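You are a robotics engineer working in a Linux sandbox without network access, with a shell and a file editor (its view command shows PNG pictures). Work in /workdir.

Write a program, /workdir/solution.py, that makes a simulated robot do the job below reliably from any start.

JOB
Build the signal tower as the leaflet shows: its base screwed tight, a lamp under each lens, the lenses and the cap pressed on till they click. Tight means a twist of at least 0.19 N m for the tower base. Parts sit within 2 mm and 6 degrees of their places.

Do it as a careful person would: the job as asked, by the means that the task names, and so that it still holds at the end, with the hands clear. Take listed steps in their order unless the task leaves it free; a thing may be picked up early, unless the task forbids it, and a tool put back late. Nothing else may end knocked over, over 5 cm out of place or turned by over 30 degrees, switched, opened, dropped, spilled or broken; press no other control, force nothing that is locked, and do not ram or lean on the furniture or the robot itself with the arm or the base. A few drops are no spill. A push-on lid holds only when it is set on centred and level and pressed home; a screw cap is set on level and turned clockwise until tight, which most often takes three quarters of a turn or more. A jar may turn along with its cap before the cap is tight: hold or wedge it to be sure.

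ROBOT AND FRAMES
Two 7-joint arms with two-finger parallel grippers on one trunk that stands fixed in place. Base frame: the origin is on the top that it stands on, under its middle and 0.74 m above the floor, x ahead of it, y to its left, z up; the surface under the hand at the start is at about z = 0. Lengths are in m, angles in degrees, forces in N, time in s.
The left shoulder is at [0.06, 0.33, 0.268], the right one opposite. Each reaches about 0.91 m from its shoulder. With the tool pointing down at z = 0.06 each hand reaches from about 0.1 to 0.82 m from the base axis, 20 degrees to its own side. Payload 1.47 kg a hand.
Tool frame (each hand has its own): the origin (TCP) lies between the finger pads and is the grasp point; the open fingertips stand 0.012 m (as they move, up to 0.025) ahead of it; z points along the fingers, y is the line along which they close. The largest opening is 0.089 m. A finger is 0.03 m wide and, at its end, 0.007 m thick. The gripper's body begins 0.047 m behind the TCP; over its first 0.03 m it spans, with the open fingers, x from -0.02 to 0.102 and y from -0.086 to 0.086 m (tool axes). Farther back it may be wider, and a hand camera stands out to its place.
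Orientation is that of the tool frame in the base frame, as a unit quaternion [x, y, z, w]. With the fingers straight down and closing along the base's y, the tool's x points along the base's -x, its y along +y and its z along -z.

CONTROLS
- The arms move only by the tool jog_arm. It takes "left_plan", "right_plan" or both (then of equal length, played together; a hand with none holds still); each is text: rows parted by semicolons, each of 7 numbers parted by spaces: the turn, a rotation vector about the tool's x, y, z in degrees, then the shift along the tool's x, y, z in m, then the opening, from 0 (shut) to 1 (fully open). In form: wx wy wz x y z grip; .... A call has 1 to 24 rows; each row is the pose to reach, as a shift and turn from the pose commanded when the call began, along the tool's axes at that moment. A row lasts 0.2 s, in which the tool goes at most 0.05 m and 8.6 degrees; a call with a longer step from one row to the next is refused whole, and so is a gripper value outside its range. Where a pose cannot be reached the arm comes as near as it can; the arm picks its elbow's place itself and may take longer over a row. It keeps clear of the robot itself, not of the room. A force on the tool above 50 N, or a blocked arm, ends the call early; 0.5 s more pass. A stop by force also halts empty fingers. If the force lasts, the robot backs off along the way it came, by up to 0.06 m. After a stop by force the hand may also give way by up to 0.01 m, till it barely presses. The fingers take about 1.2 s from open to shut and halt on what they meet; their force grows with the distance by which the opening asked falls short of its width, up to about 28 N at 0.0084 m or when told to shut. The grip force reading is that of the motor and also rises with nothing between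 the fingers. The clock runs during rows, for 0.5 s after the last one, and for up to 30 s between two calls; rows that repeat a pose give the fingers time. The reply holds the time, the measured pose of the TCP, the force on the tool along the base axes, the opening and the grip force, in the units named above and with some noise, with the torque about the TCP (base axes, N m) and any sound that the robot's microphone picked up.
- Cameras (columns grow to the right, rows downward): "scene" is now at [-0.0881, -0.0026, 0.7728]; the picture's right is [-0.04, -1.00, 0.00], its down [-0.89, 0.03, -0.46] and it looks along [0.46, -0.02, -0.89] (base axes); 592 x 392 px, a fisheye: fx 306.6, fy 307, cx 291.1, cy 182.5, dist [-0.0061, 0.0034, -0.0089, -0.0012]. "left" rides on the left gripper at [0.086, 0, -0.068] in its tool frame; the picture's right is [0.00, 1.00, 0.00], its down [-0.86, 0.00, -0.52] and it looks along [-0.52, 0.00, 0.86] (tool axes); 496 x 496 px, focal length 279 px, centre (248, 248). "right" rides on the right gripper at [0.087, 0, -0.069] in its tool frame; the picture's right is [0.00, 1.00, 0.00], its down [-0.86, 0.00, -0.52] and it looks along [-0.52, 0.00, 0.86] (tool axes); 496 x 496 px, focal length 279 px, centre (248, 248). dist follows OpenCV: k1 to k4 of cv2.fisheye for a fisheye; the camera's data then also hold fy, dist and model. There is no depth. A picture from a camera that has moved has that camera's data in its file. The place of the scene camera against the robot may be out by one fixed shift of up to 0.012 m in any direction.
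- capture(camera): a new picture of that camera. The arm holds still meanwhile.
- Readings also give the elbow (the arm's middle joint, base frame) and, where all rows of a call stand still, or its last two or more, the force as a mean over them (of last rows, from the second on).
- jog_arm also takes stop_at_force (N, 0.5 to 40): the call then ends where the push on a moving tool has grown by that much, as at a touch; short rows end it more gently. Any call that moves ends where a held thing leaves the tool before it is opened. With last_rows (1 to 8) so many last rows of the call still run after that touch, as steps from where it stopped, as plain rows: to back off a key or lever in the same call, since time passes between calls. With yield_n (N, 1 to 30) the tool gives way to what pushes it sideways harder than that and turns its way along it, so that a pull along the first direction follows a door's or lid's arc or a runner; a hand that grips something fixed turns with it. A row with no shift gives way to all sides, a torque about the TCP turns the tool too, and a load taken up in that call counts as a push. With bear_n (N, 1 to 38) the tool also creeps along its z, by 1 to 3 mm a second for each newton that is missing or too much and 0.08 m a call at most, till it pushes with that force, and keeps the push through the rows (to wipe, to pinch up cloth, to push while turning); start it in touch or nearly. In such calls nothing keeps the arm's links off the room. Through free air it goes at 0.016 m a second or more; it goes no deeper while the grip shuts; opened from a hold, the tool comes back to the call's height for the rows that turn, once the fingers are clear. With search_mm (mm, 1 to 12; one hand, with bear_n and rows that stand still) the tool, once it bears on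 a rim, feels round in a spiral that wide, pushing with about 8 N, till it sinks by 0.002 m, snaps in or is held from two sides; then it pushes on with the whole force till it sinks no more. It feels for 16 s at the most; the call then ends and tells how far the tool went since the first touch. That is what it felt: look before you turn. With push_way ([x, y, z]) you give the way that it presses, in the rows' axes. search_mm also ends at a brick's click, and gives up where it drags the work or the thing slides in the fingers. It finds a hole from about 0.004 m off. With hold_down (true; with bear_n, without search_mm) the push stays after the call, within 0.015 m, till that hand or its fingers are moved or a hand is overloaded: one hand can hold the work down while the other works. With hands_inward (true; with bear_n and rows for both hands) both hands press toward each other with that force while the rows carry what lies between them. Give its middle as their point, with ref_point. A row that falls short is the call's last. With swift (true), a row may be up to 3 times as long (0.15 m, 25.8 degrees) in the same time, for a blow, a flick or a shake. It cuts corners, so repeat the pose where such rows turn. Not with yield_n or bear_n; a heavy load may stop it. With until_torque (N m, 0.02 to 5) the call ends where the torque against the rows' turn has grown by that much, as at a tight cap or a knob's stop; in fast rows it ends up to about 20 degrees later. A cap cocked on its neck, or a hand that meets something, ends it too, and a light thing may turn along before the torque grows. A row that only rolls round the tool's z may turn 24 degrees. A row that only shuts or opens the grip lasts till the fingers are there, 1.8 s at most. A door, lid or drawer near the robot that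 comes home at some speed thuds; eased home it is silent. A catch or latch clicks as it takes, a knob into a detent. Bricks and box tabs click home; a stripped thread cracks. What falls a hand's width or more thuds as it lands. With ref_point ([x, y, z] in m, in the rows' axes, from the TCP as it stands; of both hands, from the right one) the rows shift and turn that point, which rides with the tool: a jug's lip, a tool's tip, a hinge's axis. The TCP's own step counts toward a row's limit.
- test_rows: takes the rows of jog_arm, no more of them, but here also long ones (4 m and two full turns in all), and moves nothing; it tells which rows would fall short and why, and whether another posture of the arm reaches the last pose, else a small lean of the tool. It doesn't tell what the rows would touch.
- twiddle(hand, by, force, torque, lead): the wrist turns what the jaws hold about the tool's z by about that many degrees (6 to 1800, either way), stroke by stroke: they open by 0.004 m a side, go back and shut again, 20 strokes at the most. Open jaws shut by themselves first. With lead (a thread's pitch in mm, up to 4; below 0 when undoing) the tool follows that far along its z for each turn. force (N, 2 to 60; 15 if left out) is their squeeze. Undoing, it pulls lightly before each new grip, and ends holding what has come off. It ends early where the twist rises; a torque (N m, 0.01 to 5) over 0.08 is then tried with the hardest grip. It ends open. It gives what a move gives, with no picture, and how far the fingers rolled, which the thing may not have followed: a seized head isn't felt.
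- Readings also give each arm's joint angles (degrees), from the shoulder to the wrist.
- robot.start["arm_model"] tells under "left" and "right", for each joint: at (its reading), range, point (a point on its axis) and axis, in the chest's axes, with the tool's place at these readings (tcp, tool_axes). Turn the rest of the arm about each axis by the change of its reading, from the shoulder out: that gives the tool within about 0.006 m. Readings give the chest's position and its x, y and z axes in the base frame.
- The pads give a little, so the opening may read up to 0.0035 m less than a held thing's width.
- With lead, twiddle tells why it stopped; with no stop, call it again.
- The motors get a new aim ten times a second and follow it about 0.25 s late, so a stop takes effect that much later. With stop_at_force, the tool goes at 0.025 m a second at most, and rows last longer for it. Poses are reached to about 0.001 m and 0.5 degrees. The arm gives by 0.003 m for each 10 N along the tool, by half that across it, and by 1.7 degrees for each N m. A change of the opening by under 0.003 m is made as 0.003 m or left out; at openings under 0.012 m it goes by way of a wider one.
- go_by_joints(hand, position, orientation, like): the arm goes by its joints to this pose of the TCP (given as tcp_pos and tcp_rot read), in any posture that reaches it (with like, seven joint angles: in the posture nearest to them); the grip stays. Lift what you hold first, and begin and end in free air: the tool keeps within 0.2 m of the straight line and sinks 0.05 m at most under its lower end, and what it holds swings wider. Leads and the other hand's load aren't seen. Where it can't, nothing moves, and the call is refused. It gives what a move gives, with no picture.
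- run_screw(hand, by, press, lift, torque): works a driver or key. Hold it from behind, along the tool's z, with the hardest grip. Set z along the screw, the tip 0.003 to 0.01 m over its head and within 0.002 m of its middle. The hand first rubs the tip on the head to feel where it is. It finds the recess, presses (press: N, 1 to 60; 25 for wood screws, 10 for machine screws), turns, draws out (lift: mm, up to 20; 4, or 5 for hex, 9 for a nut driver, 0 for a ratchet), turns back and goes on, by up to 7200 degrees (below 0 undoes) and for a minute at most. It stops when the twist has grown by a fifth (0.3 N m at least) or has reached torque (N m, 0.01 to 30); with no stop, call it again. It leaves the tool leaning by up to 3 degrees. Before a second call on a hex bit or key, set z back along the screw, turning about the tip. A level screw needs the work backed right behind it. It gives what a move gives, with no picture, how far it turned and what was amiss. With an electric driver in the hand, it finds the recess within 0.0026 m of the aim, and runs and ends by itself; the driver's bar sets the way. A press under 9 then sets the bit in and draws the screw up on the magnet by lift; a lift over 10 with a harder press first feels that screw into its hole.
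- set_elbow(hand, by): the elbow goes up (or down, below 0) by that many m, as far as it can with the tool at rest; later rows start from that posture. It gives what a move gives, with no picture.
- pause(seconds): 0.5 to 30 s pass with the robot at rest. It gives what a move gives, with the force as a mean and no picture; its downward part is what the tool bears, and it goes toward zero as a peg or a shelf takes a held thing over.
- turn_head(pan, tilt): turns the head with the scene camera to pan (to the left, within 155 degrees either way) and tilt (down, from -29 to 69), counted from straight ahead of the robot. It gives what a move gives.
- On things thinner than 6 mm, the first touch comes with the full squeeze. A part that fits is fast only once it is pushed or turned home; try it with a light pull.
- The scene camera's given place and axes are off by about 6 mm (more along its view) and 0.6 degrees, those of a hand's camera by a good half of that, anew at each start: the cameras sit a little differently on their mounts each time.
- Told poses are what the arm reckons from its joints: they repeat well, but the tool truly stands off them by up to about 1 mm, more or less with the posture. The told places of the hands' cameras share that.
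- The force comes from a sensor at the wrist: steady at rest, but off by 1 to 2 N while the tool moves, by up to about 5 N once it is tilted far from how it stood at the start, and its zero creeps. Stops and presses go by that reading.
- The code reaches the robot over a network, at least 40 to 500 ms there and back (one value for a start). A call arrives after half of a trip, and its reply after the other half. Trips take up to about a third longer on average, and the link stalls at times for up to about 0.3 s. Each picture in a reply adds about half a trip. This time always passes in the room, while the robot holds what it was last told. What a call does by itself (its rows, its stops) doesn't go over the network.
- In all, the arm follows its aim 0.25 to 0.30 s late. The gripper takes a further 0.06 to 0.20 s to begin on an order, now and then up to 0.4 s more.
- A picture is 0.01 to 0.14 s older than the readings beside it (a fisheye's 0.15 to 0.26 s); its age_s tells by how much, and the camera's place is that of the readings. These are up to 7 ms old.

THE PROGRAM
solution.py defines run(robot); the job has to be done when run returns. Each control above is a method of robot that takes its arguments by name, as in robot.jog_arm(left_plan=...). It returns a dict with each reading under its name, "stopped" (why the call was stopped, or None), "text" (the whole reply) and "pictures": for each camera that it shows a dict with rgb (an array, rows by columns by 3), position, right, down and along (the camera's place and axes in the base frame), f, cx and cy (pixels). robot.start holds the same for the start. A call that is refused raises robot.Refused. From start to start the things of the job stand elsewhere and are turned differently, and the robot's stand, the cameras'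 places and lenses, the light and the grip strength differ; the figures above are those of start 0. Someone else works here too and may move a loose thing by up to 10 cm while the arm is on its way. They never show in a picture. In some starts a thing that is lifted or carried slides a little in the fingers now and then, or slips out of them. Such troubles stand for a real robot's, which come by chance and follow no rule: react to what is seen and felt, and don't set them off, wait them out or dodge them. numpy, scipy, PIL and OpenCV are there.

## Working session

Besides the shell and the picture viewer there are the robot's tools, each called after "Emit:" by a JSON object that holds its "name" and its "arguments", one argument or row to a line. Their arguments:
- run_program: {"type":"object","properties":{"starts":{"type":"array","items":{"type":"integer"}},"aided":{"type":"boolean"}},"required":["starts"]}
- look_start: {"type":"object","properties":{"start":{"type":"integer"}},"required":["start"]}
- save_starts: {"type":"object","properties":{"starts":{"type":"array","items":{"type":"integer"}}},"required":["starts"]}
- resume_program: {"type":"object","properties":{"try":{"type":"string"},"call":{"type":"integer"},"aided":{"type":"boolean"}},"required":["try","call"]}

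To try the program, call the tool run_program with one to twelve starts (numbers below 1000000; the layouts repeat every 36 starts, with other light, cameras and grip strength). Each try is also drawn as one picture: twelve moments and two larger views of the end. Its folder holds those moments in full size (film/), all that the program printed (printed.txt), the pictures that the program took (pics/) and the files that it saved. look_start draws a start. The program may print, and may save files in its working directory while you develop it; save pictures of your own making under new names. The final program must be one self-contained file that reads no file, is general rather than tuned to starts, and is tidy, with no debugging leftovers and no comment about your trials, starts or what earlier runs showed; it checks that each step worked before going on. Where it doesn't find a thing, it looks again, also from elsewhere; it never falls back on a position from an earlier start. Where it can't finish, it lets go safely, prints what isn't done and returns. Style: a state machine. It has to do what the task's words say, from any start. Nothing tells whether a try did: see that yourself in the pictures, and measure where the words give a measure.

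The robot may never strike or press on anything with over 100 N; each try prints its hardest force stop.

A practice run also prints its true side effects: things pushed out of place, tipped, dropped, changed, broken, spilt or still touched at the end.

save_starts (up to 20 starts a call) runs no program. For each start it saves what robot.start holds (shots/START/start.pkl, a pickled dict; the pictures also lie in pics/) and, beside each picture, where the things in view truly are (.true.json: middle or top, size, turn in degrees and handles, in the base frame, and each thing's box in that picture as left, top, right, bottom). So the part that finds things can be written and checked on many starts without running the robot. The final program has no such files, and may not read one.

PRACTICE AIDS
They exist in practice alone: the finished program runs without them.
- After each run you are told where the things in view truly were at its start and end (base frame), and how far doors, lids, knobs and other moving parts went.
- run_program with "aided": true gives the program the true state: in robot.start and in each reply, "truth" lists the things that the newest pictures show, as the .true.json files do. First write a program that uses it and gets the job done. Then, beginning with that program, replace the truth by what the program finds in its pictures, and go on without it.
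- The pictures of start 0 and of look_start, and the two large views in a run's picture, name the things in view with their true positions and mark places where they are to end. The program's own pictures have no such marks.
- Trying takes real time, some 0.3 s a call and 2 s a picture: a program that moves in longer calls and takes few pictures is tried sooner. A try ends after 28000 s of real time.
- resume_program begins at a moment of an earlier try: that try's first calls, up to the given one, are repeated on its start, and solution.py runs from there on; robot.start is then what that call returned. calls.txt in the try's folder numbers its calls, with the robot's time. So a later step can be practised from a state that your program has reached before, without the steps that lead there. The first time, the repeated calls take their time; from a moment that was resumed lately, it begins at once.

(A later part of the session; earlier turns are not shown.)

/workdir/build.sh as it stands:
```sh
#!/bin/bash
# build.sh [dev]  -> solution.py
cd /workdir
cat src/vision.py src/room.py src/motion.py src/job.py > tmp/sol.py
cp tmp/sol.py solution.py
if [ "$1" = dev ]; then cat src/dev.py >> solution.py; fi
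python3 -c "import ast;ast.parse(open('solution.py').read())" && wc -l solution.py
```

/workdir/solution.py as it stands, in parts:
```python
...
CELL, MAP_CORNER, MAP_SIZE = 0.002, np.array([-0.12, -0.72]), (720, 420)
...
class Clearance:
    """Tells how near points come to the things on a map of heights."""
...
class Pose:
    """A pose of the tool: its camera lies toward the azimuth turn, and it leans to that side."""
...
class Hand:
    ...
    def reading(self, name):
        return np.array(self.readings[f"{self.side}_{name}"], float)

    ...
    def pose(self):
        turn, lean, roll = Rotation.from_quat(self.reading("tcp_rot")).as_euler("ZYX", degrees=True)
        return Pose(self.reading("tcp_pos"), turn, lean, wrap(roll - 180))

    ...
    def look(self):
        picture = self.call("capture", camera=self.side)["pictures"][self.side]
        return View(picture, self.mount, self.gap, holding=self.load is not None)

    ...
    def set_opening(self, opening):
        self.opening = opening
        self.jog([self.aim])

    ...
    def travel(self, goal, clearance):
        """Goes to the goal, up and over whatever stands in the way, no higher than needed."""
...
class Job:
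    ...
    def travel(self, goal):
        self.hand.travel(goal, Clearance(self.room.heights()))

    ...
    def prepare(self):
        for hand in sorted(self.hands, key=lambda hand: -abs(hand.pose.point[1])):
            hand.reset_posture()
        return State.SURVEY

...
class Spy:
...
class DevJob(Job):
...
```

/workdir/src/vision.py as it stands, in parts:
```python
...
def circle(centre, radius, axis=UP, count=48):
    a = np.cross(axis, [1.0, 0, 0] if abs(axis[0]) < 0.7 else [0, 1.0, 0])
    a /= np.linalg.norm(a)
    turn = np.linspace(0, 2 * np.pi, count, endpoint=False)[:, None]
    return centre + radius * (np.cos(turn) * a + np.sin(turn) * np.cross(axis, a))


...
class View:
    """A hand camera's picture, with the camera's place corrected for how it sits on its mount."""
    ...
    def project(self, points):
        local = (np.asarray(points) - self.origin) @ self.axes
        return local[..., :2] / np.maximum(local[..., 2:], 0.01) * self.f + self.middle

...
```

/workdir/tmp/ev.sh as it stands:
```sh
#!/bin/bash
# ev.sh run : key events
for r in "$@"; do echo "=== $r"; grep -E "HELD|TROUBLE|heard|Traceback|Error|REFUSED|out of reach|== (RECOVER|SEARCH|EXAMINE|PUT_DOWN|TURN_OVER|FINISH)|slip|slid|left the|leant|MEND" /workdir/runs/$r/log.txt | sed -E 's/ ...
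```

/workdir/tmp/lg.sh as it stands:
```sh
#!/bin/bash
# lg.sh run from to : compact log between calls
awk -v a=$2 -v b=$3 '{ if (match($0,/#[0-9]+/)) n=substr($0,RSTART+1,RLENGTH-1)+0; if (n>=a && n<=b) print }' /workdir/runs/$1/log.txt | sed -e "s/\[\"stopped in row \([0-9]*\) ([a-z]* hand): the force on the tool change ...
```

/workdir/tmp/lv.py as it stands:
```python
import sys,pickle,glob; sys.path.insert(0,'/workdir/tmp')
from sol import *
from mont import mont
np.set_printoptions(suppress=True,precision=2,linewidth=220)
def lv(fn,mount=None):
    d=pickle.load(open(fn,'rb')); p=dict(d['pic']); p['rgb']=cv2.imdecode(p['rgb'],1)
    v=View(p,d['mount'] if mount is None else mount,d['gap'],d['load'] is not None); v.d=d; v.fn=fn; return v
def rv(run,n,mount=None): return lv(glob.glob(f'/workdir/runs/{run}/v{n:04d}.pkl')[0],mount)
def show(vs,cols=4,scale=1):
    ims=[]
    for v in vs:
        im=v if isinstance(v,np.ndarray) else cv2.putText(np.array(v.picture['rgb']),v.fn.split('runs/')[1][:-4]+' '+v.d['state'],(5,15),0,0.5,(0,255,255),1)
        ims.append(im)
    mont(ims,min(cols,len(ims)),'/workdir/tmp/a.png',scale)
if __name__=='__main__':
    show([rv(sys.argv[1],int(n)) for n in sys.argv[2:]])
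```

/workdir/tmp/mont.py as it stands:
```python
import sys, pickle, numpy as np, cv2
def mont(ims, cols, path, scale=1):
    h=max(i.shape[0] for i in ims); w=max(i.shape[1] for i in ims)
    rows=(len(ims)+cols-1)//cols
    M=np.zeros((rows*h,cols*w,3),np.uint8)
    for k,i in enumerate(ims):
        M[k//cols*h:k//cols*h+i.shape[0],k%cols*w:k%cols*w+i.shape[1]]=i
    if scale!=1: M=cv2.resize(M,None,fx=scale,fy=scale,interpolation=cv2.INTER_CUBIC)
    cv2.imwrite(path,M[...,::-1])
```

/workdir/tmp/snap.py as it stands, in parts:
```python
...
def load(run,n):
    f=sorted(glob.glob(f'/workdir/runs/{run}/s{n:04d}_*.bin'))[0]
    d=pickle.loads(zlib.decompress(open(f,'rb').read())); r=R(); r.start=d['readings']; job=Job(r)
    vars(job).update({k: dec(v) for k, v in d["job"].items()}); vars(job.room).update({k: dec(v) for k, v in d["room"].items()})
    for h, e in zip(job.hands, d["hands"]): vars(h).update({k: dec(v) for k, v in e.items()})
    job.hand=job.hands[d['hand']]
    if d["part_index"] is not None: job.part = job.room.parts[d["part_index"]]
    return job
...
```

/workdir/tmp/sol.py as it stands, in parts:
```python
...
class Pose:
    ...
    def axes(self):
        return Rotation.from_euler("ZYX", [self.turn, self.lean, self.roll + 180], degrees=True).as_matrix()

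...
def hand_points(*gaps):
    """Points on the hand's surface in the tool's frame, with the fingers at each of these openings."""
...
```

View /workdir/tmp/a.png

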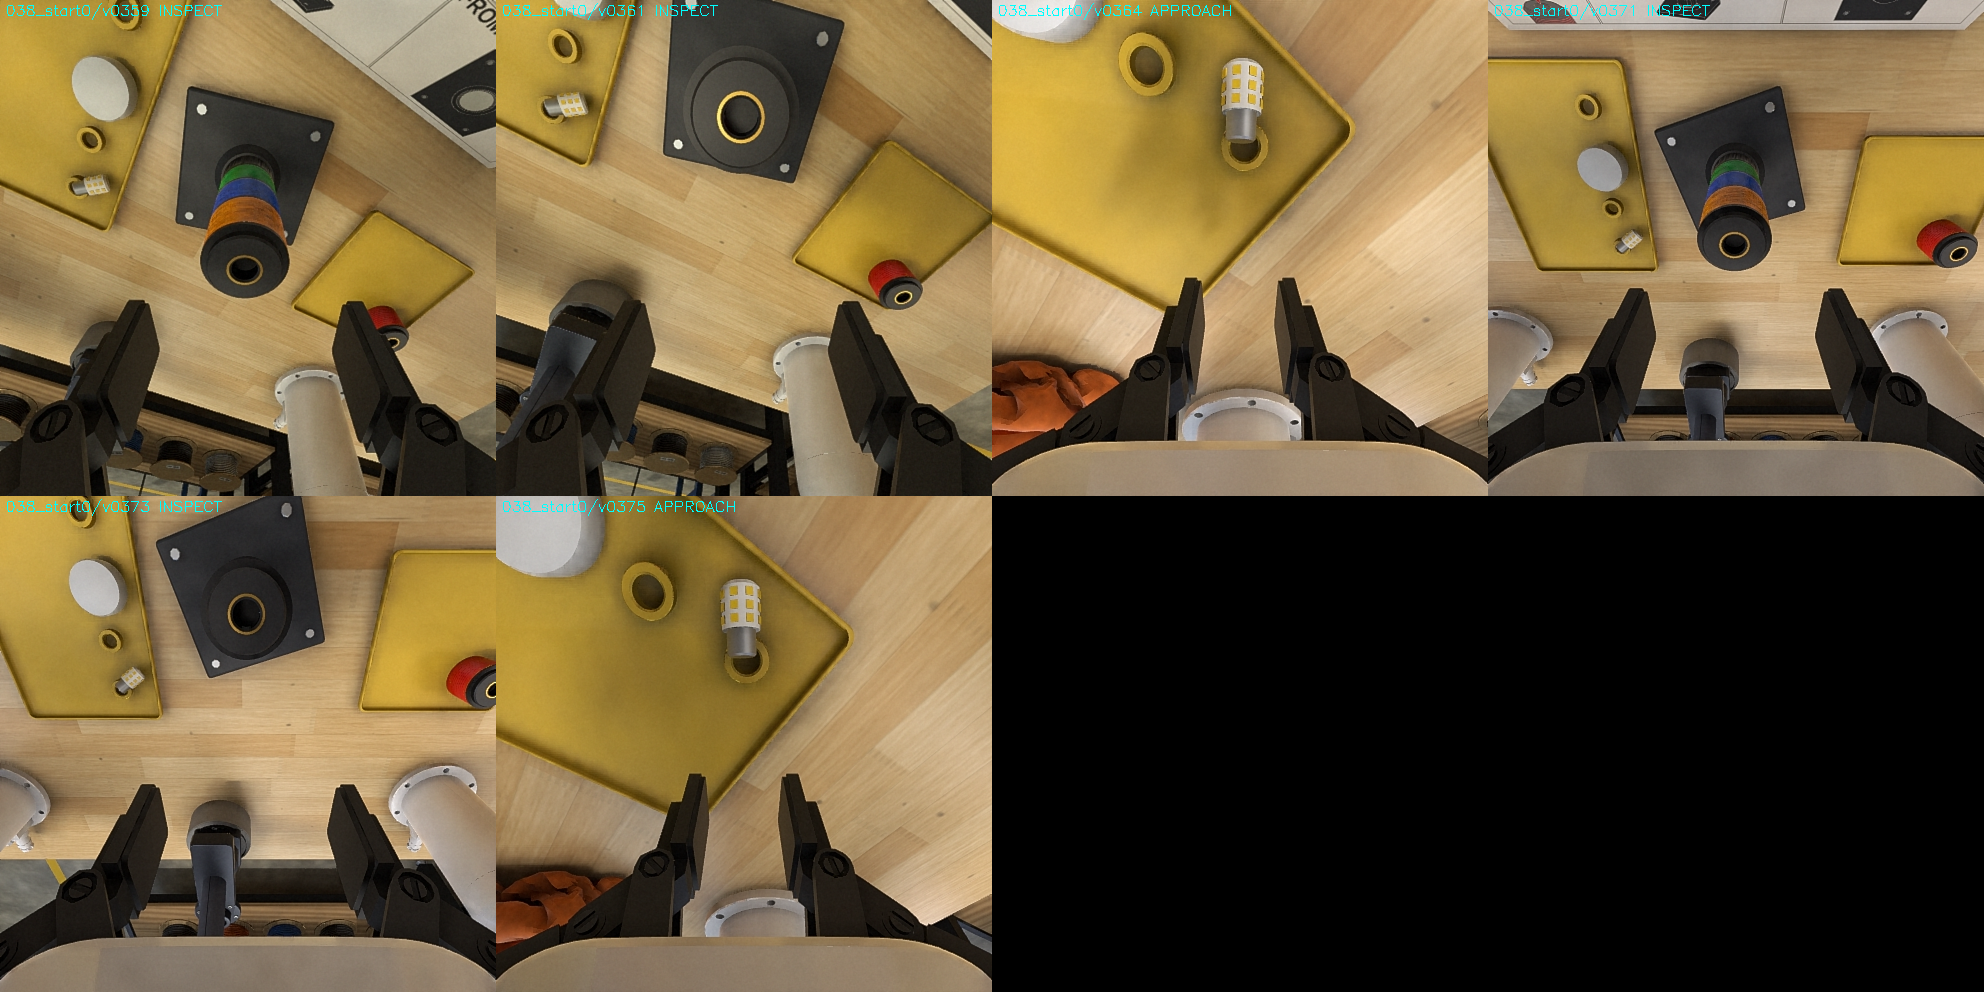

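```bash
cd /workdir && ./build.sh dev && cat >> solution.py <<'E'

def run(robot):
    spy = Spy(robot); job = spy.job = DevJob(spy); job.spy = spy
    job.prepare()
    L, R = job.hands
    cl = Clearance(np.zeros(MAP_SIZE, np.float32))
    out = []
    for turn, gap in ((0, 0.066), (-90, 0.066), (-90, 0.034), (-90, 0.0888), (-135, 0.066)):
        L.opening = gap
        L.travel(Pose(np.array([0.36, 0.12, 0.17]), turn), cl)
        L.set_opening(gap)
        if not out: R.travel(Pose(np.array([0.33, -0.14, 0.22]), 90, -100), cl)
        v = R.look()
        out.append((v.picture, L.pose.point, L.pose.axes, L.gap, L.reading("elbow")))
    pickle.dump(out, open("hand.pkl", "wb"))
E
```

```text
1794 solution.py
```

Emit:
{"name": "run_program", "arguments": {
  "starts": [3],
  "aided": true
}}

```text
start 3: the program ran to its end; ended at 35 s after 20 calls; force stops 0; side effects: none; picture: runs/039_start3/film.png
truly, at the start (base frame, m): weighted tower foot middle [0.25, -0.013, 0.017], turned -98.0 degrees; plug-in lamp middle [0.383, 0.198, 0.02], turned -52.0 degrees; plug-in lamp middle [0.385, 0.243, 0.02], turned -101.0 degrees; plug-in lamp middle [0.26, 0.18, 0.02], turned 47.0 degrees; plug-in lamp middle [0.377, 0.297, 0.016], turned 133.0 degrees; tower base middle [0.266, 0.236, 0.024], turned 90.0 degrees; green lens middle [0.43, -0.251, 0.022], turned 86.0 degrees; blue lens middle [0.25, -0.179, 0.026], turned 90.0 degrees; orange lens middle [0.343, -0.265, 0.026], turned 163.0 degrees; red lens middle [0.25, -0.261, 0.026], turned 90.0 degrees; tower cap middle [0.306, 0.311, 0.01], turned 174.0 degrees; signal tower leaflet middle [0.569, -0.073, 0.133], turned -90.0 degrees; lamp tray middle [0.321, 0.2, 0.007], turned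 -90.0 degrees; lens tray middle [0.291, -0.22, 0.006], turned -90.0 degrees; box of terminals middle [0.748, -0.169, 0.215], turned -90.0 degrees; box of crimp lugs middle [0.738, -0.015, 0.2], turned -91.0 degrees
truly, at the end (base frame, m): weighted tower foot middle [0.25, -0.013, 0.017], turned -98.0 degrees; plug-in lamp middle [0.383, 0.198, 0.02], turned -52.0 degrees; plug-in lamp middle [0.385, 0.243, 0.02], turned -101.0 degrees; plug-in lamp middle [0.26, 0.18, 0.02], turned 47.0 degrees; plug-in lamp middle [0.377, 0.297, 0.016], turned 133.0 degrees; tower base middle [0.266, 0.236, 0.024], turned 90.0 degrees; blue lens middle [0.25, -0.179, 0.026], turned 90.0 degrees; orange lens middle [0.343, -0.265, 0.026], turned 163.0 degrees; red lens middle [0.25, -0.261, 0.026], turned 90.0 degrees; tower cap middle [0.306, 0.311, 0.01], turned 174.0 degrees; lamp tray middle [0.321, 0.2, 0.007], turned -90.0 degrees; lens tray middle [0.291, -0.22, 0.006], turned -90.0 degrees; signal tower leaflet middle [0.569, -0.073, 0.133], turned -90.0 degrees; box of wood screws middle [0.733, 0.126, 0.17], turned -91.0 degrees; box of crimp lugs middle [0.738, -0.015, 0.2], turned -91.0 degrees; box of terminals middle [0.748, 0.265, 0.165], turned -89.0 degrees
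```

```bash
cd /workdir/tmp && cat > t21.py <<'E'
from lv import *
out=pickle.load(open('/workdir/runs/039_start3/hand.pkl','rb')); ims=[]
for pic,p,ax,gap,el in out[:3]:
    v=View(pic,np.zeros(6),0.08); k=2
    im=cv2.resize(np.uint8(255*(np.array(pic['rgb'])/255.)**0.6),None,fx=k,fy=k,interpolation=cv2.INTER_CUBIC)
    for q in v.project(p+hand_points(gap)@ax.T): cv2.circle(im,tuple(np.round((q+.5)*k).astype(int)),2,(255,0,0),-1)
    side=abs(ax[:,1]@v.axes[:,2])>.5
    for a in np.arange(-0.12,0.141,0.02):
        for z in np.arange(-0.24,0.03,0.02):
            q=v.project(p+np.array([a,0,z] if side else [0,a,z])@ax.T); cv2.circle(im,tuple(np.round((q+.5)*k).astype(int)),3 if abs(a)<1e-6 or abs(z)<1e-6 or abs(z+.1)<1e-6 or abs(abs(a)-.1)<1e-6 else 1,(0,255,0),-1)
    ims.append(im[:760,150:850])
mont(ims,3,'a.png',1)
E
python3 t21.py
```

```text
(no output)
```

View /workdir/tmp/a.png

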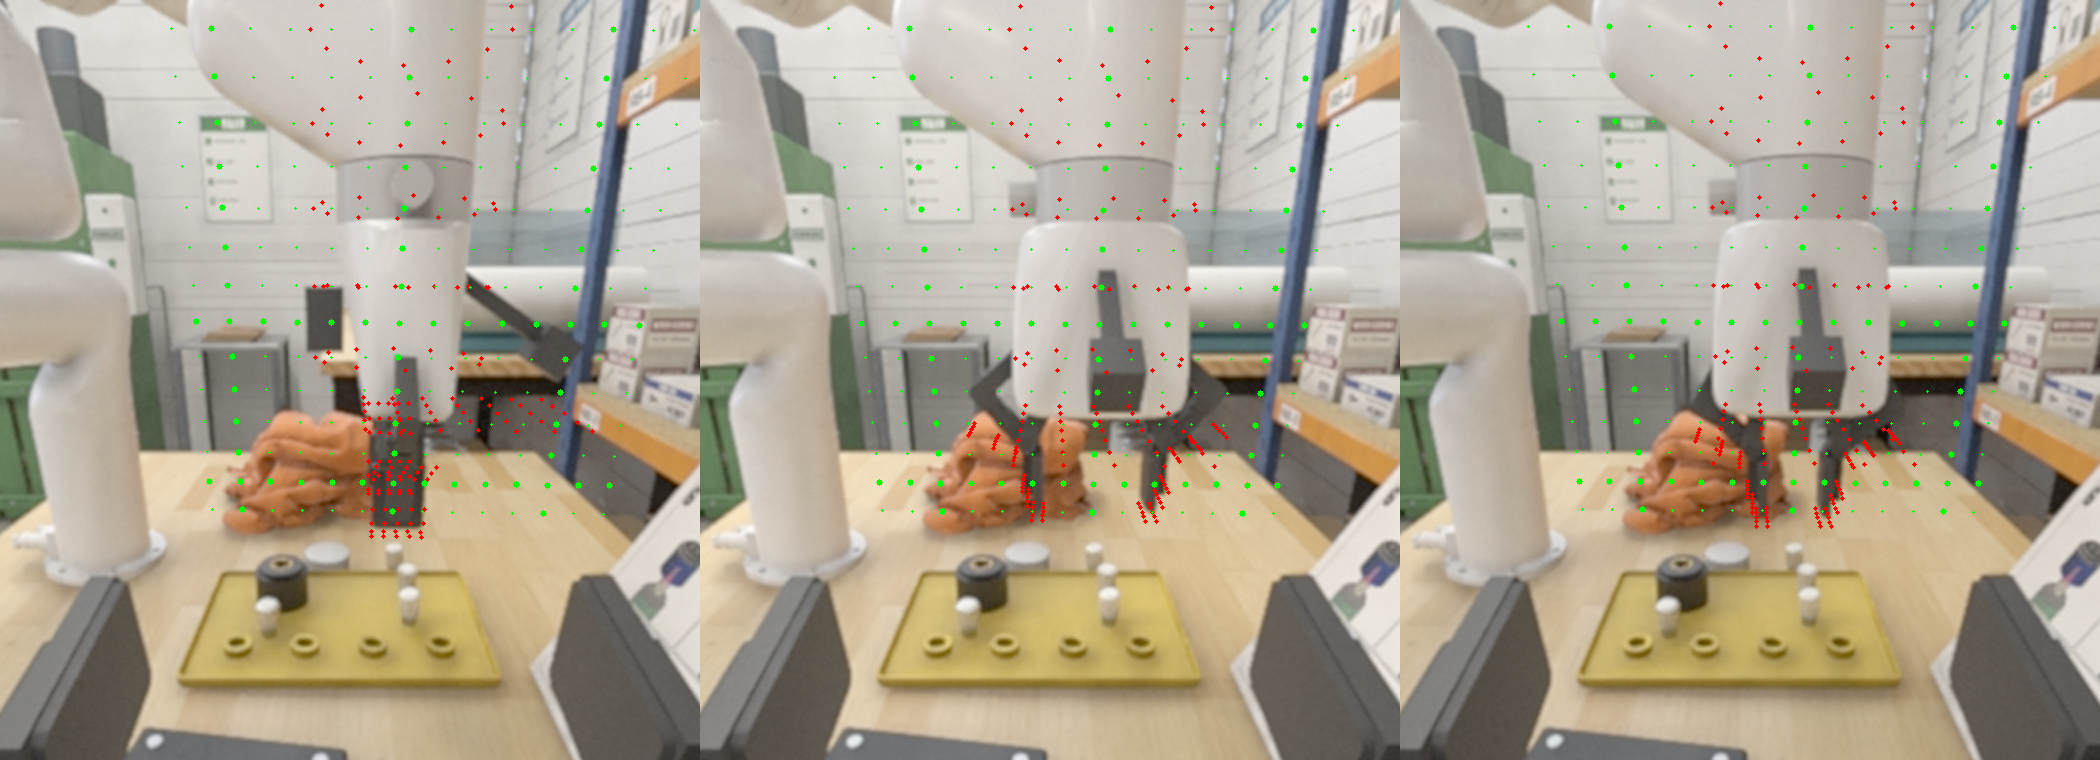

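```bash
cd /workdir && W=200 tmp/ev.sh 038_start0 | grep -v HELD | head -30; tmp/lg.sh 038_start0 325 352 150
```

```text
=== 038_start0
!! TROUBLE CHAOS dropped lamp at [336. -45. 97.]
== RECOVER lamp #89
 #161 t414 r F[-0.9 -0.7 17.3] heard: snap'
 #180 t453 l F[-0.2 -0.4 0. ] heard: thud'
!! TROUBLE CHAOS dropped lamp at [300. 20. 134.]
== RECOVER lamp #181
 #254 t596 r F[-1. -1.6 18.3] heard: snap'
== SEARCH lamp #264
== SEARCH lamp #266
== SEARCH lamp #268
== SEARCH lamp #270
== SEARCH lamp #272
== TURN_OVER lamp #282
 #351 t795 r F[-1.8 -1. 18. ] heard: snap'
!! TROUBLE the left arm was stopped: stopped in row 10 (left hand): the force on the tool passed its limit at 50 N (the readings are from after the stop)
== RECOVER lamp #365
 #376 t853 l F[-2.1 5.5 1.3] heard: pop', 'stops so far: 2, the hardest at 86 N', 'stopped in row 11 (left hand): the force on the tool passed its limit at 86 N (the readings are from after the stop);
!! TROUBLE the left arm was stopped: stopped in row 11 (left hand): the force on the tool passed its limit at 86 N (the readings are from after the stop)
== RECOVER lamp #376
!! TROUBLE the left arm was stopped: stopped in row 11 (left hand): the force on the tool passed its limit at 59 N (the readings are from after the stop)
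== RECOVER lamp #387
!! TROUBLE the left arm was stopped: stopped in row 11 (left hand): the force on the tool passed its limit at 60 N (the readings are from after the stop)
== RECOVER lamp #399
!! TROUBLE the left arm was stopped: stopped in row 11 (left hand): the force on the tool passed its limit at 78 N (the readings are from after the stop)
== RECOVER lamp #411
 #423 t970 l F[ 0.8 -0.2 1.8] heard: snap', 'stops so far: 6, the hardest at 86 N', 'stopped in row 10 (left hand): the force on the tool passed its limit at 50 N (the readings are from after the stop
!! TROUBLE the left arm was stopped: stopped in row 10 (left hand): the force on the tool passed its limit at 50 N (the readings are from after the stop)
== RECOVER lamp #423
 #434 t996 l F[0.4 0.2 2.9] heard: pop', 'stops so far: 7, the hardest at 86 N', 'stopped in row 11 (left hand): the force on the tool passed its limit at 50 N (the readings are from after the stop); 
 #325 t749 jog r r13 {5} p[ 322.1 -249.3 41.4] y20 l-0 F[0. 0.1 0.4] Tz0.02 g65.6 [21, -14, -5, 169, -3, 25, -1] 
 #326 t752 jog r r1 p[ 322.1 -249.5 41.8] y20 l-0 F[-0.2 -0.1 0.5] Tz0.02 g49.3 
 #327 t753 jog r r3 p[ 322.1 -249.5 61.5] y20 l-0 F[-0.3 -0.2 -0.1] Tz0.03 g49.3 
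== CARRY orange #327
 #328 t757 jog r r12 p[271.4 -81.5 220.7] y30 l0 F[ 0.1 -0.3 -0.4] Tz0.02 g49.3 [38, -28, 11, 144, 6, 64, 14] 
 #329 look right foot[336, -44, 17]y-162 lamp[337, -44, 142] HELD true-believed [-0.6 -0.3 -0.2] tilt 1
 axis [337. -44.3 0. ]
== SEAT orange #329
 #330 t760 jog r r5 p[338.2 -43.9 221. ] y30 l0 F[-0.3 -0.1 -0.2] Tz0.04 g49.3 
 #331 t761 jog r r4 p[338. -44.1 183.3] y30 l-0 F[-0.1 -0.3 -0.3] Tz0.02 g49.3 
 #332 look right HELD true-believed [-0.6 0.4 0.4] tilt 0
 #333 t766 jog r r15 {3.0} p[338.2 -43.5 172. ] y30 l-0 F[0. 0.2 0.4] Tz0.03 g49.3 [34, -10, 11, 137, 2, 52, 14] 
 #334 t768 jog r r3 p[338.2 -43.6 172.1] y30 l-0 F[-0.3 0.1 -0.1] Tz0.02 g49.3 
 #335 t769 jog r r1 p[338.2 -43.6 172.1] y30 l-0 F[ 0. -0.1 0.3] Tz0.03 g66.4 
 #336 t771 jog r r4 p[337.9 -43.4 209.6] y30 l-0 F[-0.4 0. 0.2] Tz0.02 g66.4 
== PRESS orange #336
 #337 t773 jog r r3 p[337.5 -44.5 221.1] y30 l0 F[-0.2 0. 0.2] Tz0.03 g66.4 
 #338 t775 jog r r1 p[337.5 -44.5 220.9] y30 l0 F[-0.1 0. 0.1] Tz0.03 g0.0 
 #339 t776 jog r r3 p[336.7 -43.9 207.4] y30 l0 F[0. 0.2 0.3] Tz0.03 g0.0 
 #340 t778 jog r r7 {3.0} p[336.5 -44.1 202.1] y30 l0 F[-0.3 -0.3 0.1] Tz0.03 g0.0 [34, -12, 11, 134, 2, 58, 14] 
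 #341 t780 jog r r3 p[336.7 -44.2 201.1] y30 l0 F[-0.2 -0.1 0.2] Tz0.03 g0.0 
 #342 t782 jog r r3 p[336.7 -43.9 200.2] y30 l0 F[-0.1 -0.2 2. ] Tz0.03 g0.0 
 #343 t783 jog r r3 p[336.9 -43.8 200.1] y30 l0 F[-0.5 -0.4 4.8] Tz0.03 g0.0 
 #344 t784 jog r r3 p[337.1 -44. 200.1] y30 l0 F[-1. 0. 6.2] Tz0.03 g0.0 
 #345 t786 jog r r3 p[336.9 -44.1 200. ] y30 l-0 F[-0.2 -0.4 7.9] Tz0.03 g0.0 
 #346 t788 jog r r3 p[336.9 -44. 200. ] y30 l-0 F[-0.6 -0.6 9.2] Tz0.04 g0.0 
 #347 t789 jog r r3 p[337. -43.8 200. ] y30 l-0 F[-1. -1.2 11.5] Tz0.04 g0.0 
 #348 t790 jog r r3 p[337.1 -44.1 199.9] y30 l-0 F[-1.4 -0.5 12.7] Tz0.03 g0.0 
 #349 t792 jog r r3 p[336.8 -44.2 199.9] y30 l-0 F[-0.7 -0.6 14.1] Tz0.03 g0.0 
 #350 t794 jog r r3 p[336.8 -43.9 199.7] y30 l-0 F[-1.4 -1.5 17.4] Tz0.03 g0.0 
 #351 t795 jog r r3 p[336.7 -44.4 198.8] y30 l-0 F[-1.8 -1. 18. ] Tz0.03 g0.0 ['heard: snap']
 #352 t796 jog r r3 p[336.3 -44.5 198.9] y30 l-0 F[-0.2 -0.1 18.7] Tz0.03 g0.0 
```

```bash
cd /workdir && grep -n "^== \|TROUBLE\|  part " runs/038_start7/log.txt | awk -F'#' '{print}' | sed -n '/CHAOS dropped blue/,/== SEAT blue/p' | grep -v "CHOOSE\|INSPECT\|RECOVER" | cut -d: -f2- | cut -c1-120 | uniq | head -70
```

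```text
!! TROUBLE CHAOS dropped blue at [ 214. -120.  112.]
== SEARCH blue #238
== APPROACH blue #240
   part blue [ 205.7 -104.7   30.1] [0. 0. 1.] -> GRIP
== GRIP blue #246
== CARRY blue #250
== SEAT blue #252
```

```bash
cd /workdir && grep "^== \|TROUBLE\|  part \|  found" runs/038_start7/log.txt | sed -n '/CHAOS dropped blue/,/== PRESS blue/p' | grep -v "CHOOSE lamp\|== CHOOSE\|RECOVER" | cut -c1-120 | head -70; tmp/lg.sh 038_start7 250 275 200
```

```text
!! TROUBLE CHAOS dropped blue at [ 214. -120.  112.]
== INSPECT blue #233
   found ('lamp', array([215.9,  -0.7, 104.6])) axis [215.1   0.4   0. ] -> CHOOSE
== SEARCH blue #238
== APPROACH blue #240
   part blue [ 205.7 -104.7   30.1] [0. 0. 1.] -> GRIP
== GRIP blue #246
== CARRY blue #250
== SEAT blue #252
== PRESS blue #267
 #250 t582 jog l r3 p[ 205.3 -107.4 65.2] y-100 l10 F[-0.6 -0.4 -0.4] Tz0.00 g50.0 
== CARRY blue #250
 #251 t586 jog l r13 p[215.3 62.2 193.9] y-90 l10 F[-0.4 -0.5 -0.1] Tz0.00 g50.0 [53, -22, 9, 143, -2, 68, -28] 
 #252 look left foot[216, 0, 17]y166 lamp[215, 0, 104] HELD true-believed [5.3 0.3 1.4] tilt 13
 axis [214.9 0.6 0. ]
== SEAT blue #252
 #253 t589 jog l r5 p[214.9 -2.4 194. ] y-90 l10 F[-0.2 -0.3 0.1] Tz0.00 g50.0 
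 #254 t590 jog l r4 p[215.4 -1.5 149.3] y-90 l10 F[-0.1 -0.5 0.2] Tz0.01 g50.0 
 #255 look left HELD true-believed [ 4.8 -0.5 -2.3] tilt 14
 #256 t594 jog l r15 {3.0} p[215.6 -1.7 143.7] y-90 l10 F[ 0. -0.5 0.5] Tz0.01 g50.0 [54, -6, 13, 137, -3, 58, -22] [stop10]
 #257 t595 jog l r3 p[215.7 -1.8 143.7] y-90 l10 F[-0.3 0.1 2.9] Tz0.02 g50.0 
 #258 t596 jog l r3 p[215.4 -2.1 143.4] y-90 l10 F[ 1. -0.5 3.6] Tz0.01 g49.6 
 #259 t598 jog l r3 p[215.8 -2.8 142.7] y-90 l10 F[-0.9 -1.5 5.1] Tz0.04 g49.6 
 #260 t599 jog l r3 p[215.8 -3.9 141.8] y-90 l10 F[ 0.3 -2. 5.5] Tz0.01 g49.6 
 #261 t600 jog l r3 p[215.8 -4. 140.7] y-90 l10 F[ 0.1 -2.4 5.4] Tz0.02 g49.1 
 #262 t602 jog l r3 p[216.2 -4.8 139.7] y-90 l10 F[ 0.1 -1.5 6.8] Tz0.00 g49.1 
 #263 t603 jog l r3 p[216.3 -5.3 139.2] y-90 l10 F[ 0.3 -0.9 7.3] Tz0.01 g48.8 
 #264 t605 jog l r3 p[216.3 -5.6 138.7] y-90 l10 F[-0.2 -2. 8.7] Tz0.02 g48.8 
 #265 t606 jog l r5 p[216.4 -5.6 138.7] y-90 l10 F[ 0.1 -0.1 0.7] Tz0.00 g48.8 
 #266 t608 jog l r1 p[216.3 -5.6 138.6] y-90 l10 F[ 0.1 -0.5 0.1] Tz0.01 g66.5 
 #267 t609 jog l r4 p[216.8 -5.1 174.3] y-90 l10 F[-0.6 -0.7 -0.1] Tz-0.01 g66.5 
== PRESS blue #267
 #268 t611 jog l r4 p[215.3 0.6 182.8] y-90 l0 F[-0.4 0.1 0.2] Tz0.01 g66.5 
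 #269 t613 jog l r1 p[215.4 0.5 182.7] y-90 l0 F[-0.3 -0.1 0.3] Tz0.01 g0.0 
 #270 t614 jog l r3 p[214.6 0.5 169. ] y-90 l0 F[-0.1 -0.4 0.5] Tz0.01 g0.0 
 #271 t616 jog l r7 {3.0} p[214.9 -0.1 166.5] y-90 l0 F[-0.1 0. 1. ] Tz0.01 g0.0 [54, -16, 11, 144, 4, 52, -28] [stop7]
 #272 t618 jog l r3 p[214.9 -0.2 166.5] y-90 l-0 F[-0.3 -0.3 2.8] Tz0.01 g0.0 
 #273 t619 jog l r3 p[215.2 0.1 166.4] y-90 l-0 F[-0.8 -0.4 4.4] Tz0.01 g0.0 
 #274 t621 jog l r3 p[214.9 -0.5 166.3] y-90 l-0 F[ 0. -0.2 5.6] Tz0.03 g0.0 
 #275 t622 jog l r3 p[214.8 -0.6 166.3] y-90 l-0 F[-0.3 -0.4 7.1] Tz0.02 g0.0 
```

```bash
cd /workdir && grep "^== \|TROUBLE\|  part \|  found\|heard" runs/038_start7/log.txt | sed -n '/== PRESS blue/,/== PRESS orange/p' | grep -v "== CHOOSE\|RECOVER" | cut -c1-120 | head -64; tmp/lg.sh 038_start7 366 384 200; cd tmp; python3 lv.py 038_start7 243 245 252 255 $(ls ../runs/038_start7 | grep '^v03[6-9]' | sed 's/v0*//; s/.pkl//' | head -4)
```

```text
== PRESS blue #267
 #310 t673 jog l r3  p[220.  -28.4 157.1] y-90 l-2 F[-0.1 -5.3 26.6] Tz0.04 g0.0  ['heard: pop']
 #311 t674 jog l r3  p[220.  -30.9 156. ] y-90 l-2 F[-0.5 -6.8 24.7] Tz0.04 g0.0  ['heard: snap']
== INSPECT blue #313
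   found ('green', array([215.2,   0.2,  76.5])) axis [214.9   0.6   0. ] -> CHOOSE
== APPROACH lamp #317
   part lamp [406.1 292.4  17.6] [0. 0. 1.] -> GRIP
== GRIP lamp #321
== CARRY lamp #325
== SEAT lamp #327
== INSPECT lamp #337
   found ('lamp', array([214.7,   0.4, 104.3])) axis [215.1   0.5   0. ] -> CHOOSE
== SEARCH blue #341
== SEARCH blue #343
== SEARCH blue #345
== SEARCH blue #347
== SEARCH blue #349
== SEARCH blue #351
== SEARCH blue #353
== SEARCH blue #355
== APPROACH blue #358
   part blue [ 236.  -111.4   22. ] [-0. -0. -1.] -> GRIP
== GRIP blue #361
== TURN_OVER blue #365
== APPROACH blue #369
   part blue [ 336.5 -383.8   31.2] [0.5 0.9 0. ] -> CHOOSE
== APPROACH blue #371
   part blue [ 330.4 -405.    25. ] [0.5 0.9 0. ] -> CHOOSE
== APPROACH blue #373
   part blue [ 326.5 -406.5   22. ] [-0. -0. -1.] -> GRIP
== GRIP blue #376
!! TROUBLE the fingers missed the blue, or caught something with it
== INSPECT blue #383
   found ('lamp', array([215.9,  -0.5, 104.1])) axis [216.7   1.1   0. ] -> CHOOSE
== SEARCH blue #387
== APPROACH blue #389
   part blue [ 327.4 -408.5   22. ] [-0. -0. -1.] -> GRIP
== GRIP blue #392
!! TROUBLE the fingers missed the blue, or caught something with it
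== INSPECT blue #399
   found ('lamp', array([216. ,  -0.4, 104.5])) axis [216.7   1.1   0. ] -> CHOOSE
== SEARCH blue #404
== APPROACH blue #406
   part blue [ 326.  -408.2   22. ] [-0. -0. -1.] -> GRIP
== GRIP blue #409
!! TROUBLE the fingers missed the blue, or caught something with it
== INSPECT blue #416
   found ('lamp', array([215.8,  -0.4, 103.6])) axis [216.7   1.1   0. ] -> CHOOSE
== SEARCH blue #420
== APPROACH blue #422
   part blue [ 327.5 -409.4   22. ] [-0. -0. -1.] -> GRIP
== GRIP blue #425
!! TROUBLE the fingers missed the blue, or caught something with it
== INSPECT blue #432
   found ('lamp', array([215.7,  -0.4, 103.9])) axis [216.7   1.1   0. ] -> CHOOSE
== SEARCH blue #436
== APPROACH blue #438
   part blue [ 325.3 -408.1   22. ] [-0. -0. -1.] -> GRIP
== GRIP blue #441
!! TROUBLE the fingers missed the blue, or caught something with it
== INSPECT blue #448
   found ('lamp', array([215.7,  -0.3, 104. ])) axis [216.7   1.1   0. ] -> CHOOSE
== SEARCH blue #452
== APPROACH blue #454
 #366 t796 jog r r18 p[ 330.4 -393.8 51.7] y60 l-60 F[-0.3 0.2 -0.4] Tz-0.05 g50.0 [34, -70, -112, 159, -30, 42, -97] 
 #367 t799 jog r r20 {3.0} p[ 330.4 -394.5 39.4] y60 l-60 F[-0.5 0.3 0.8] Tz-0.07 g50.0 [36, -70, -114, 158, -31, 41, -98] [stop11]
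 #368 t801 jog r r1 p[ 330.4 -394.5 39.3] y60 l-60 F[-0.5 0.1 0. ] Tz-0.06 g65.6 
 #369 t802 jog r r4 p[ 330.5 -394.3 90.9] y60 l-60 F[-0.2 -0.2 0. ] Tz-0.01 g65.6 
== CHOOSE blue #369
== APPROACH blue #369
 #370 t806 jog r r12 p[ 299.8 -447.8 118.6] y60 l-0 F[ 0.2 -0.4 -0.2] Tz0.00 g65.6 [18, -44, -48, 163, -38, 56, -57] 
 #371 look right
 parts [('red', [251, -261, 26], 'U', 0.97), ('lamp', [149, 658, 9], 'L-28', 1.82), ('lamp', [145, 633, 9], 'L20', 0.51), ('cap', [404, 161, 14], 'U', 0.95), ('orange', [332, -178, 26], 'U', 0.97), ('
 part blue [ 336.5 -383.8 31.2] [0.5 0.9 0. ] -> CHOOSE
== CHOOSE blue #371
== APPROACH blue #371
 #372 t809 jog r r5 p[ 293.4 -469.2 111.8] y60 l-0 F[ 0. -0.3 -0.1] Tz0.00 g65.6 
 #373 look right
 parts [('red', [251, -261, 26], 'U', 0.97), ('lamp', [149, 658, 9], 'L-28', 1.82), ('lamp', [145, 633, 9], 'L20', 0.51), ('cap', [404, 161, 14], 'U', 0.95), ('orange', [332, -178, 26], 'U', 0.97), ('
 part blue [ 330.4 -405. 25. ] [0.5 0.9 0. ] -> CHOOSE
== CHOOSE blue #373
== APPROACH blue #373
 #374 t814 jog r r15 p[ 257.3 -380.5 105.7] y-20 l-0 F[ 0.2 -0.3 -0.2] Tz0.00 g65.6 [2, -53, -22, 177, -21, 56, 20] 
 #375 look right
 #376 t818 jog r r8 p[ 333.9 -409.2 80.4] y-20 l30 F[-0.1 -0.2 -0.2] Tz-0.04 g65.6 [17, 5, -34, 139, 4, 67, 0] 
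 part blue [ 326.5 -406.5 22. ] [-0. -0. -1.] -> GRIP
== GRIP blue #376
 #377 t819 jog r r3 p[ 333.8 -409.2 80.4] y-20 l30 F[ 0.1 -0.5 -0.1] Tz-0.05 g65.6 
 #378 t823 jog r r16 {5} p[ 333.5 -409.2 34.6] y-20 l30 F[ 0.2 -0.3 -0.1] Tz-0.02 g65.6 [16, 12, -32, 140, 9, 60, -4] 
 #379 t826 jog r r1 p[ 333.7 -409.1 34.9] y-20 l30 F[ 0. -0.2 0. ] Tz-0.03 g44.9 
!! TROUBLE the fingers missed the blue, or caught something with it
== RECOVER blue #379
 #380 t827 jog r r3 p[ 333.7 -409.1 34.9] y-20 l30 F[ 0.1 -0.2 0.1] Tz-0.03 g44.9 
 #381 t828 jog r r1 p[ 333.6 -409.1 34.8] y-20 l30 F[ 0. -0.3 -0.1] Tz-0.03 g61.2 
 #382 t832 jog r r11 p[ 333.6 -409.7 359.3] y-20 l30 F[ 0.3 -0.1 -0.1] Tz-0.01 g61.2 [19, -14, -31, 107, -2, 115, 10] 
 #383 t835 go_ r r1 p[ 300.4 -399.7 340.1] y-0 l0 F[ 0. -0.4 0. ] Tz0.00 g61.2 [23, -50, -23, 134, -17, 94, 7] 
== INSPECT blue #383
 #384 t840 jog r r19 p[217.1 0.8 191.8] y-0 l-0 F[ 0.1 -0.4 -0.3] Tz0.00 g75.1 [37, -20, 26, 141, 10, 57, 57] Traceback (most recent call last):
  File "/workdir/tmp/lv.py", line 16, in <module>
    show([rv(sys.argv[1],int(n)) for n in sys.argv[2:]])
          ~~^^^^^^^^^^^^^^^^^^^^
  File "/workdir/tmp/lv.py", line 8, in rv
    def rv(run,n,mount=None): return lv(glob.glob(f'/workdir/runs/{run}/v{n:04d}.pkl')[0],mount)
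                                        ~~~~~~~~~~~~~~~~~~~~~~~~~~~~~~~~~~~~~~~~~~~~~~^^^
IndexError: list index out of range
```

View /workdir/tmp/a.png

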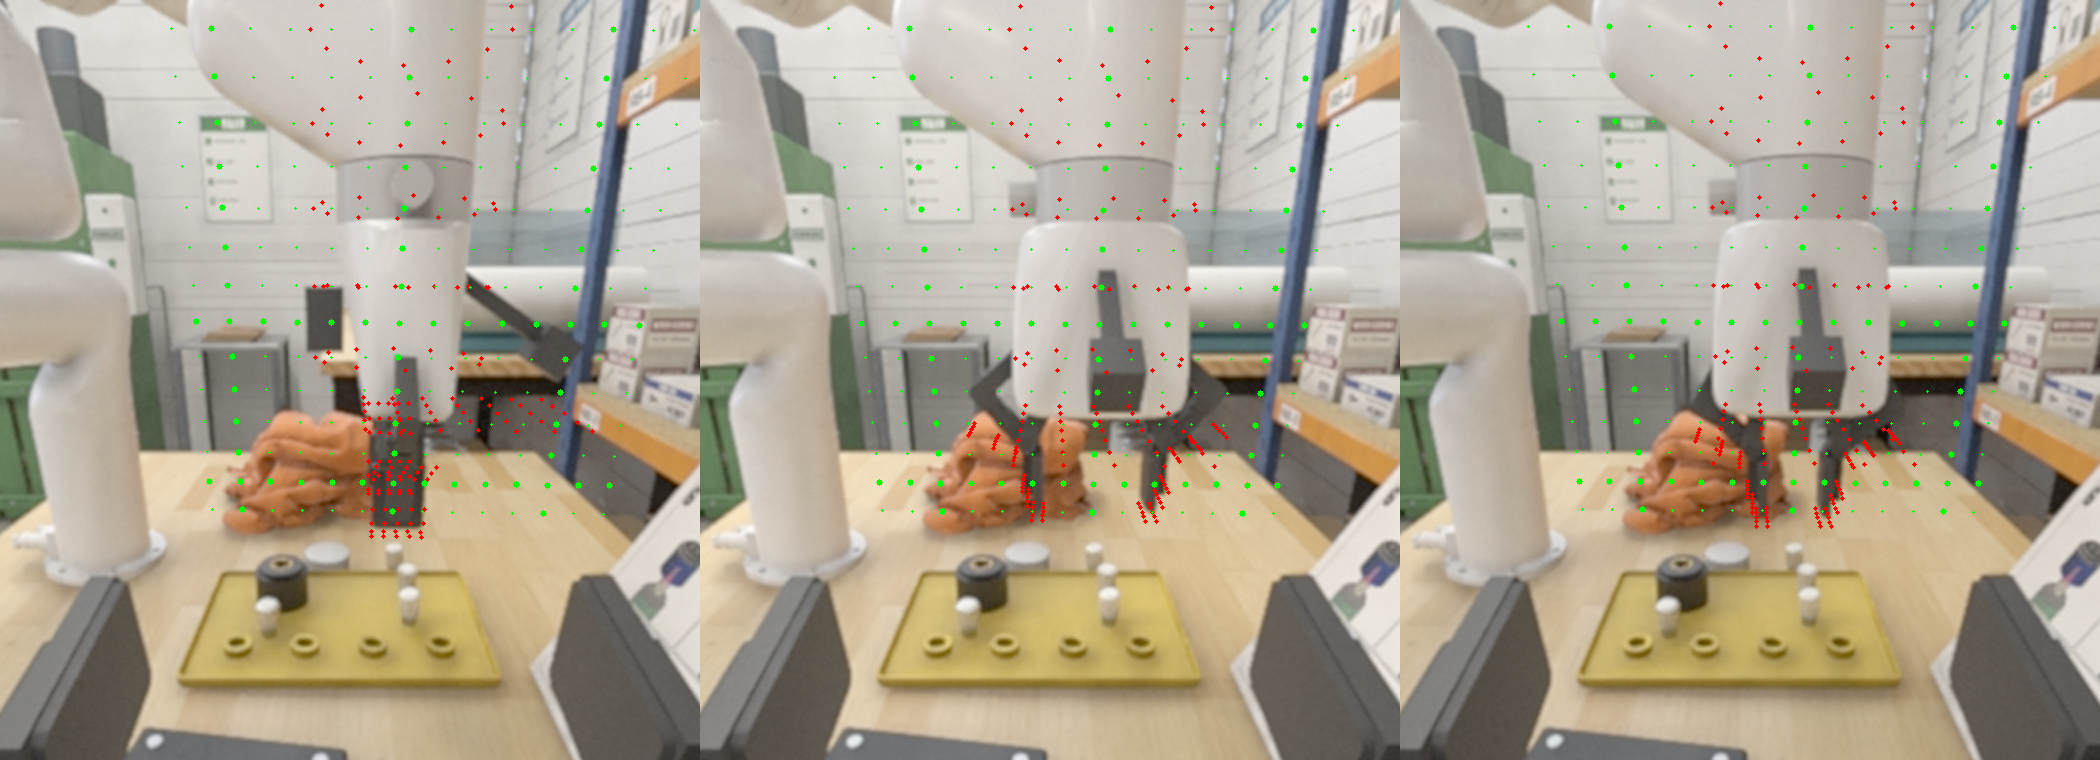

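```bash
cd /workdir/tmp; ls ../runs/038_start7 | grep '^v02[45]' | tr '\n' ' '; python3 - <<'E'
from lv import *
show([rv('038_start7',n) for n in (242,246,255,315,360,371,373,375)],4,0.8)
for n in (242,246,315,360,371,375):
    print(n,[(t['centre'],t['tilt']) for t in rv('038_start7',n).d['truth'] if t['name']=='blue lens'])
E
```

```text
v0240.pkl v0244.pkl v0246.pkl v0252.pkl v0255.pkl Traceback (most recent call last):
  File "<stdin>", line 2, in <module>
  File "/workdir/tmp/lv.py", line 8, in rv
    def rv(run,n,mount=None): return lv(glob.glob(f'/workdir/runs/{run}/v{n:04d}.pkl')[0],mount)
                                        ~~~~~~~~~~~~~~~~~~~~~~~~~~~~~~~~~~~~~~~~~~~~~~^^^
IndexError: list index out of range
```

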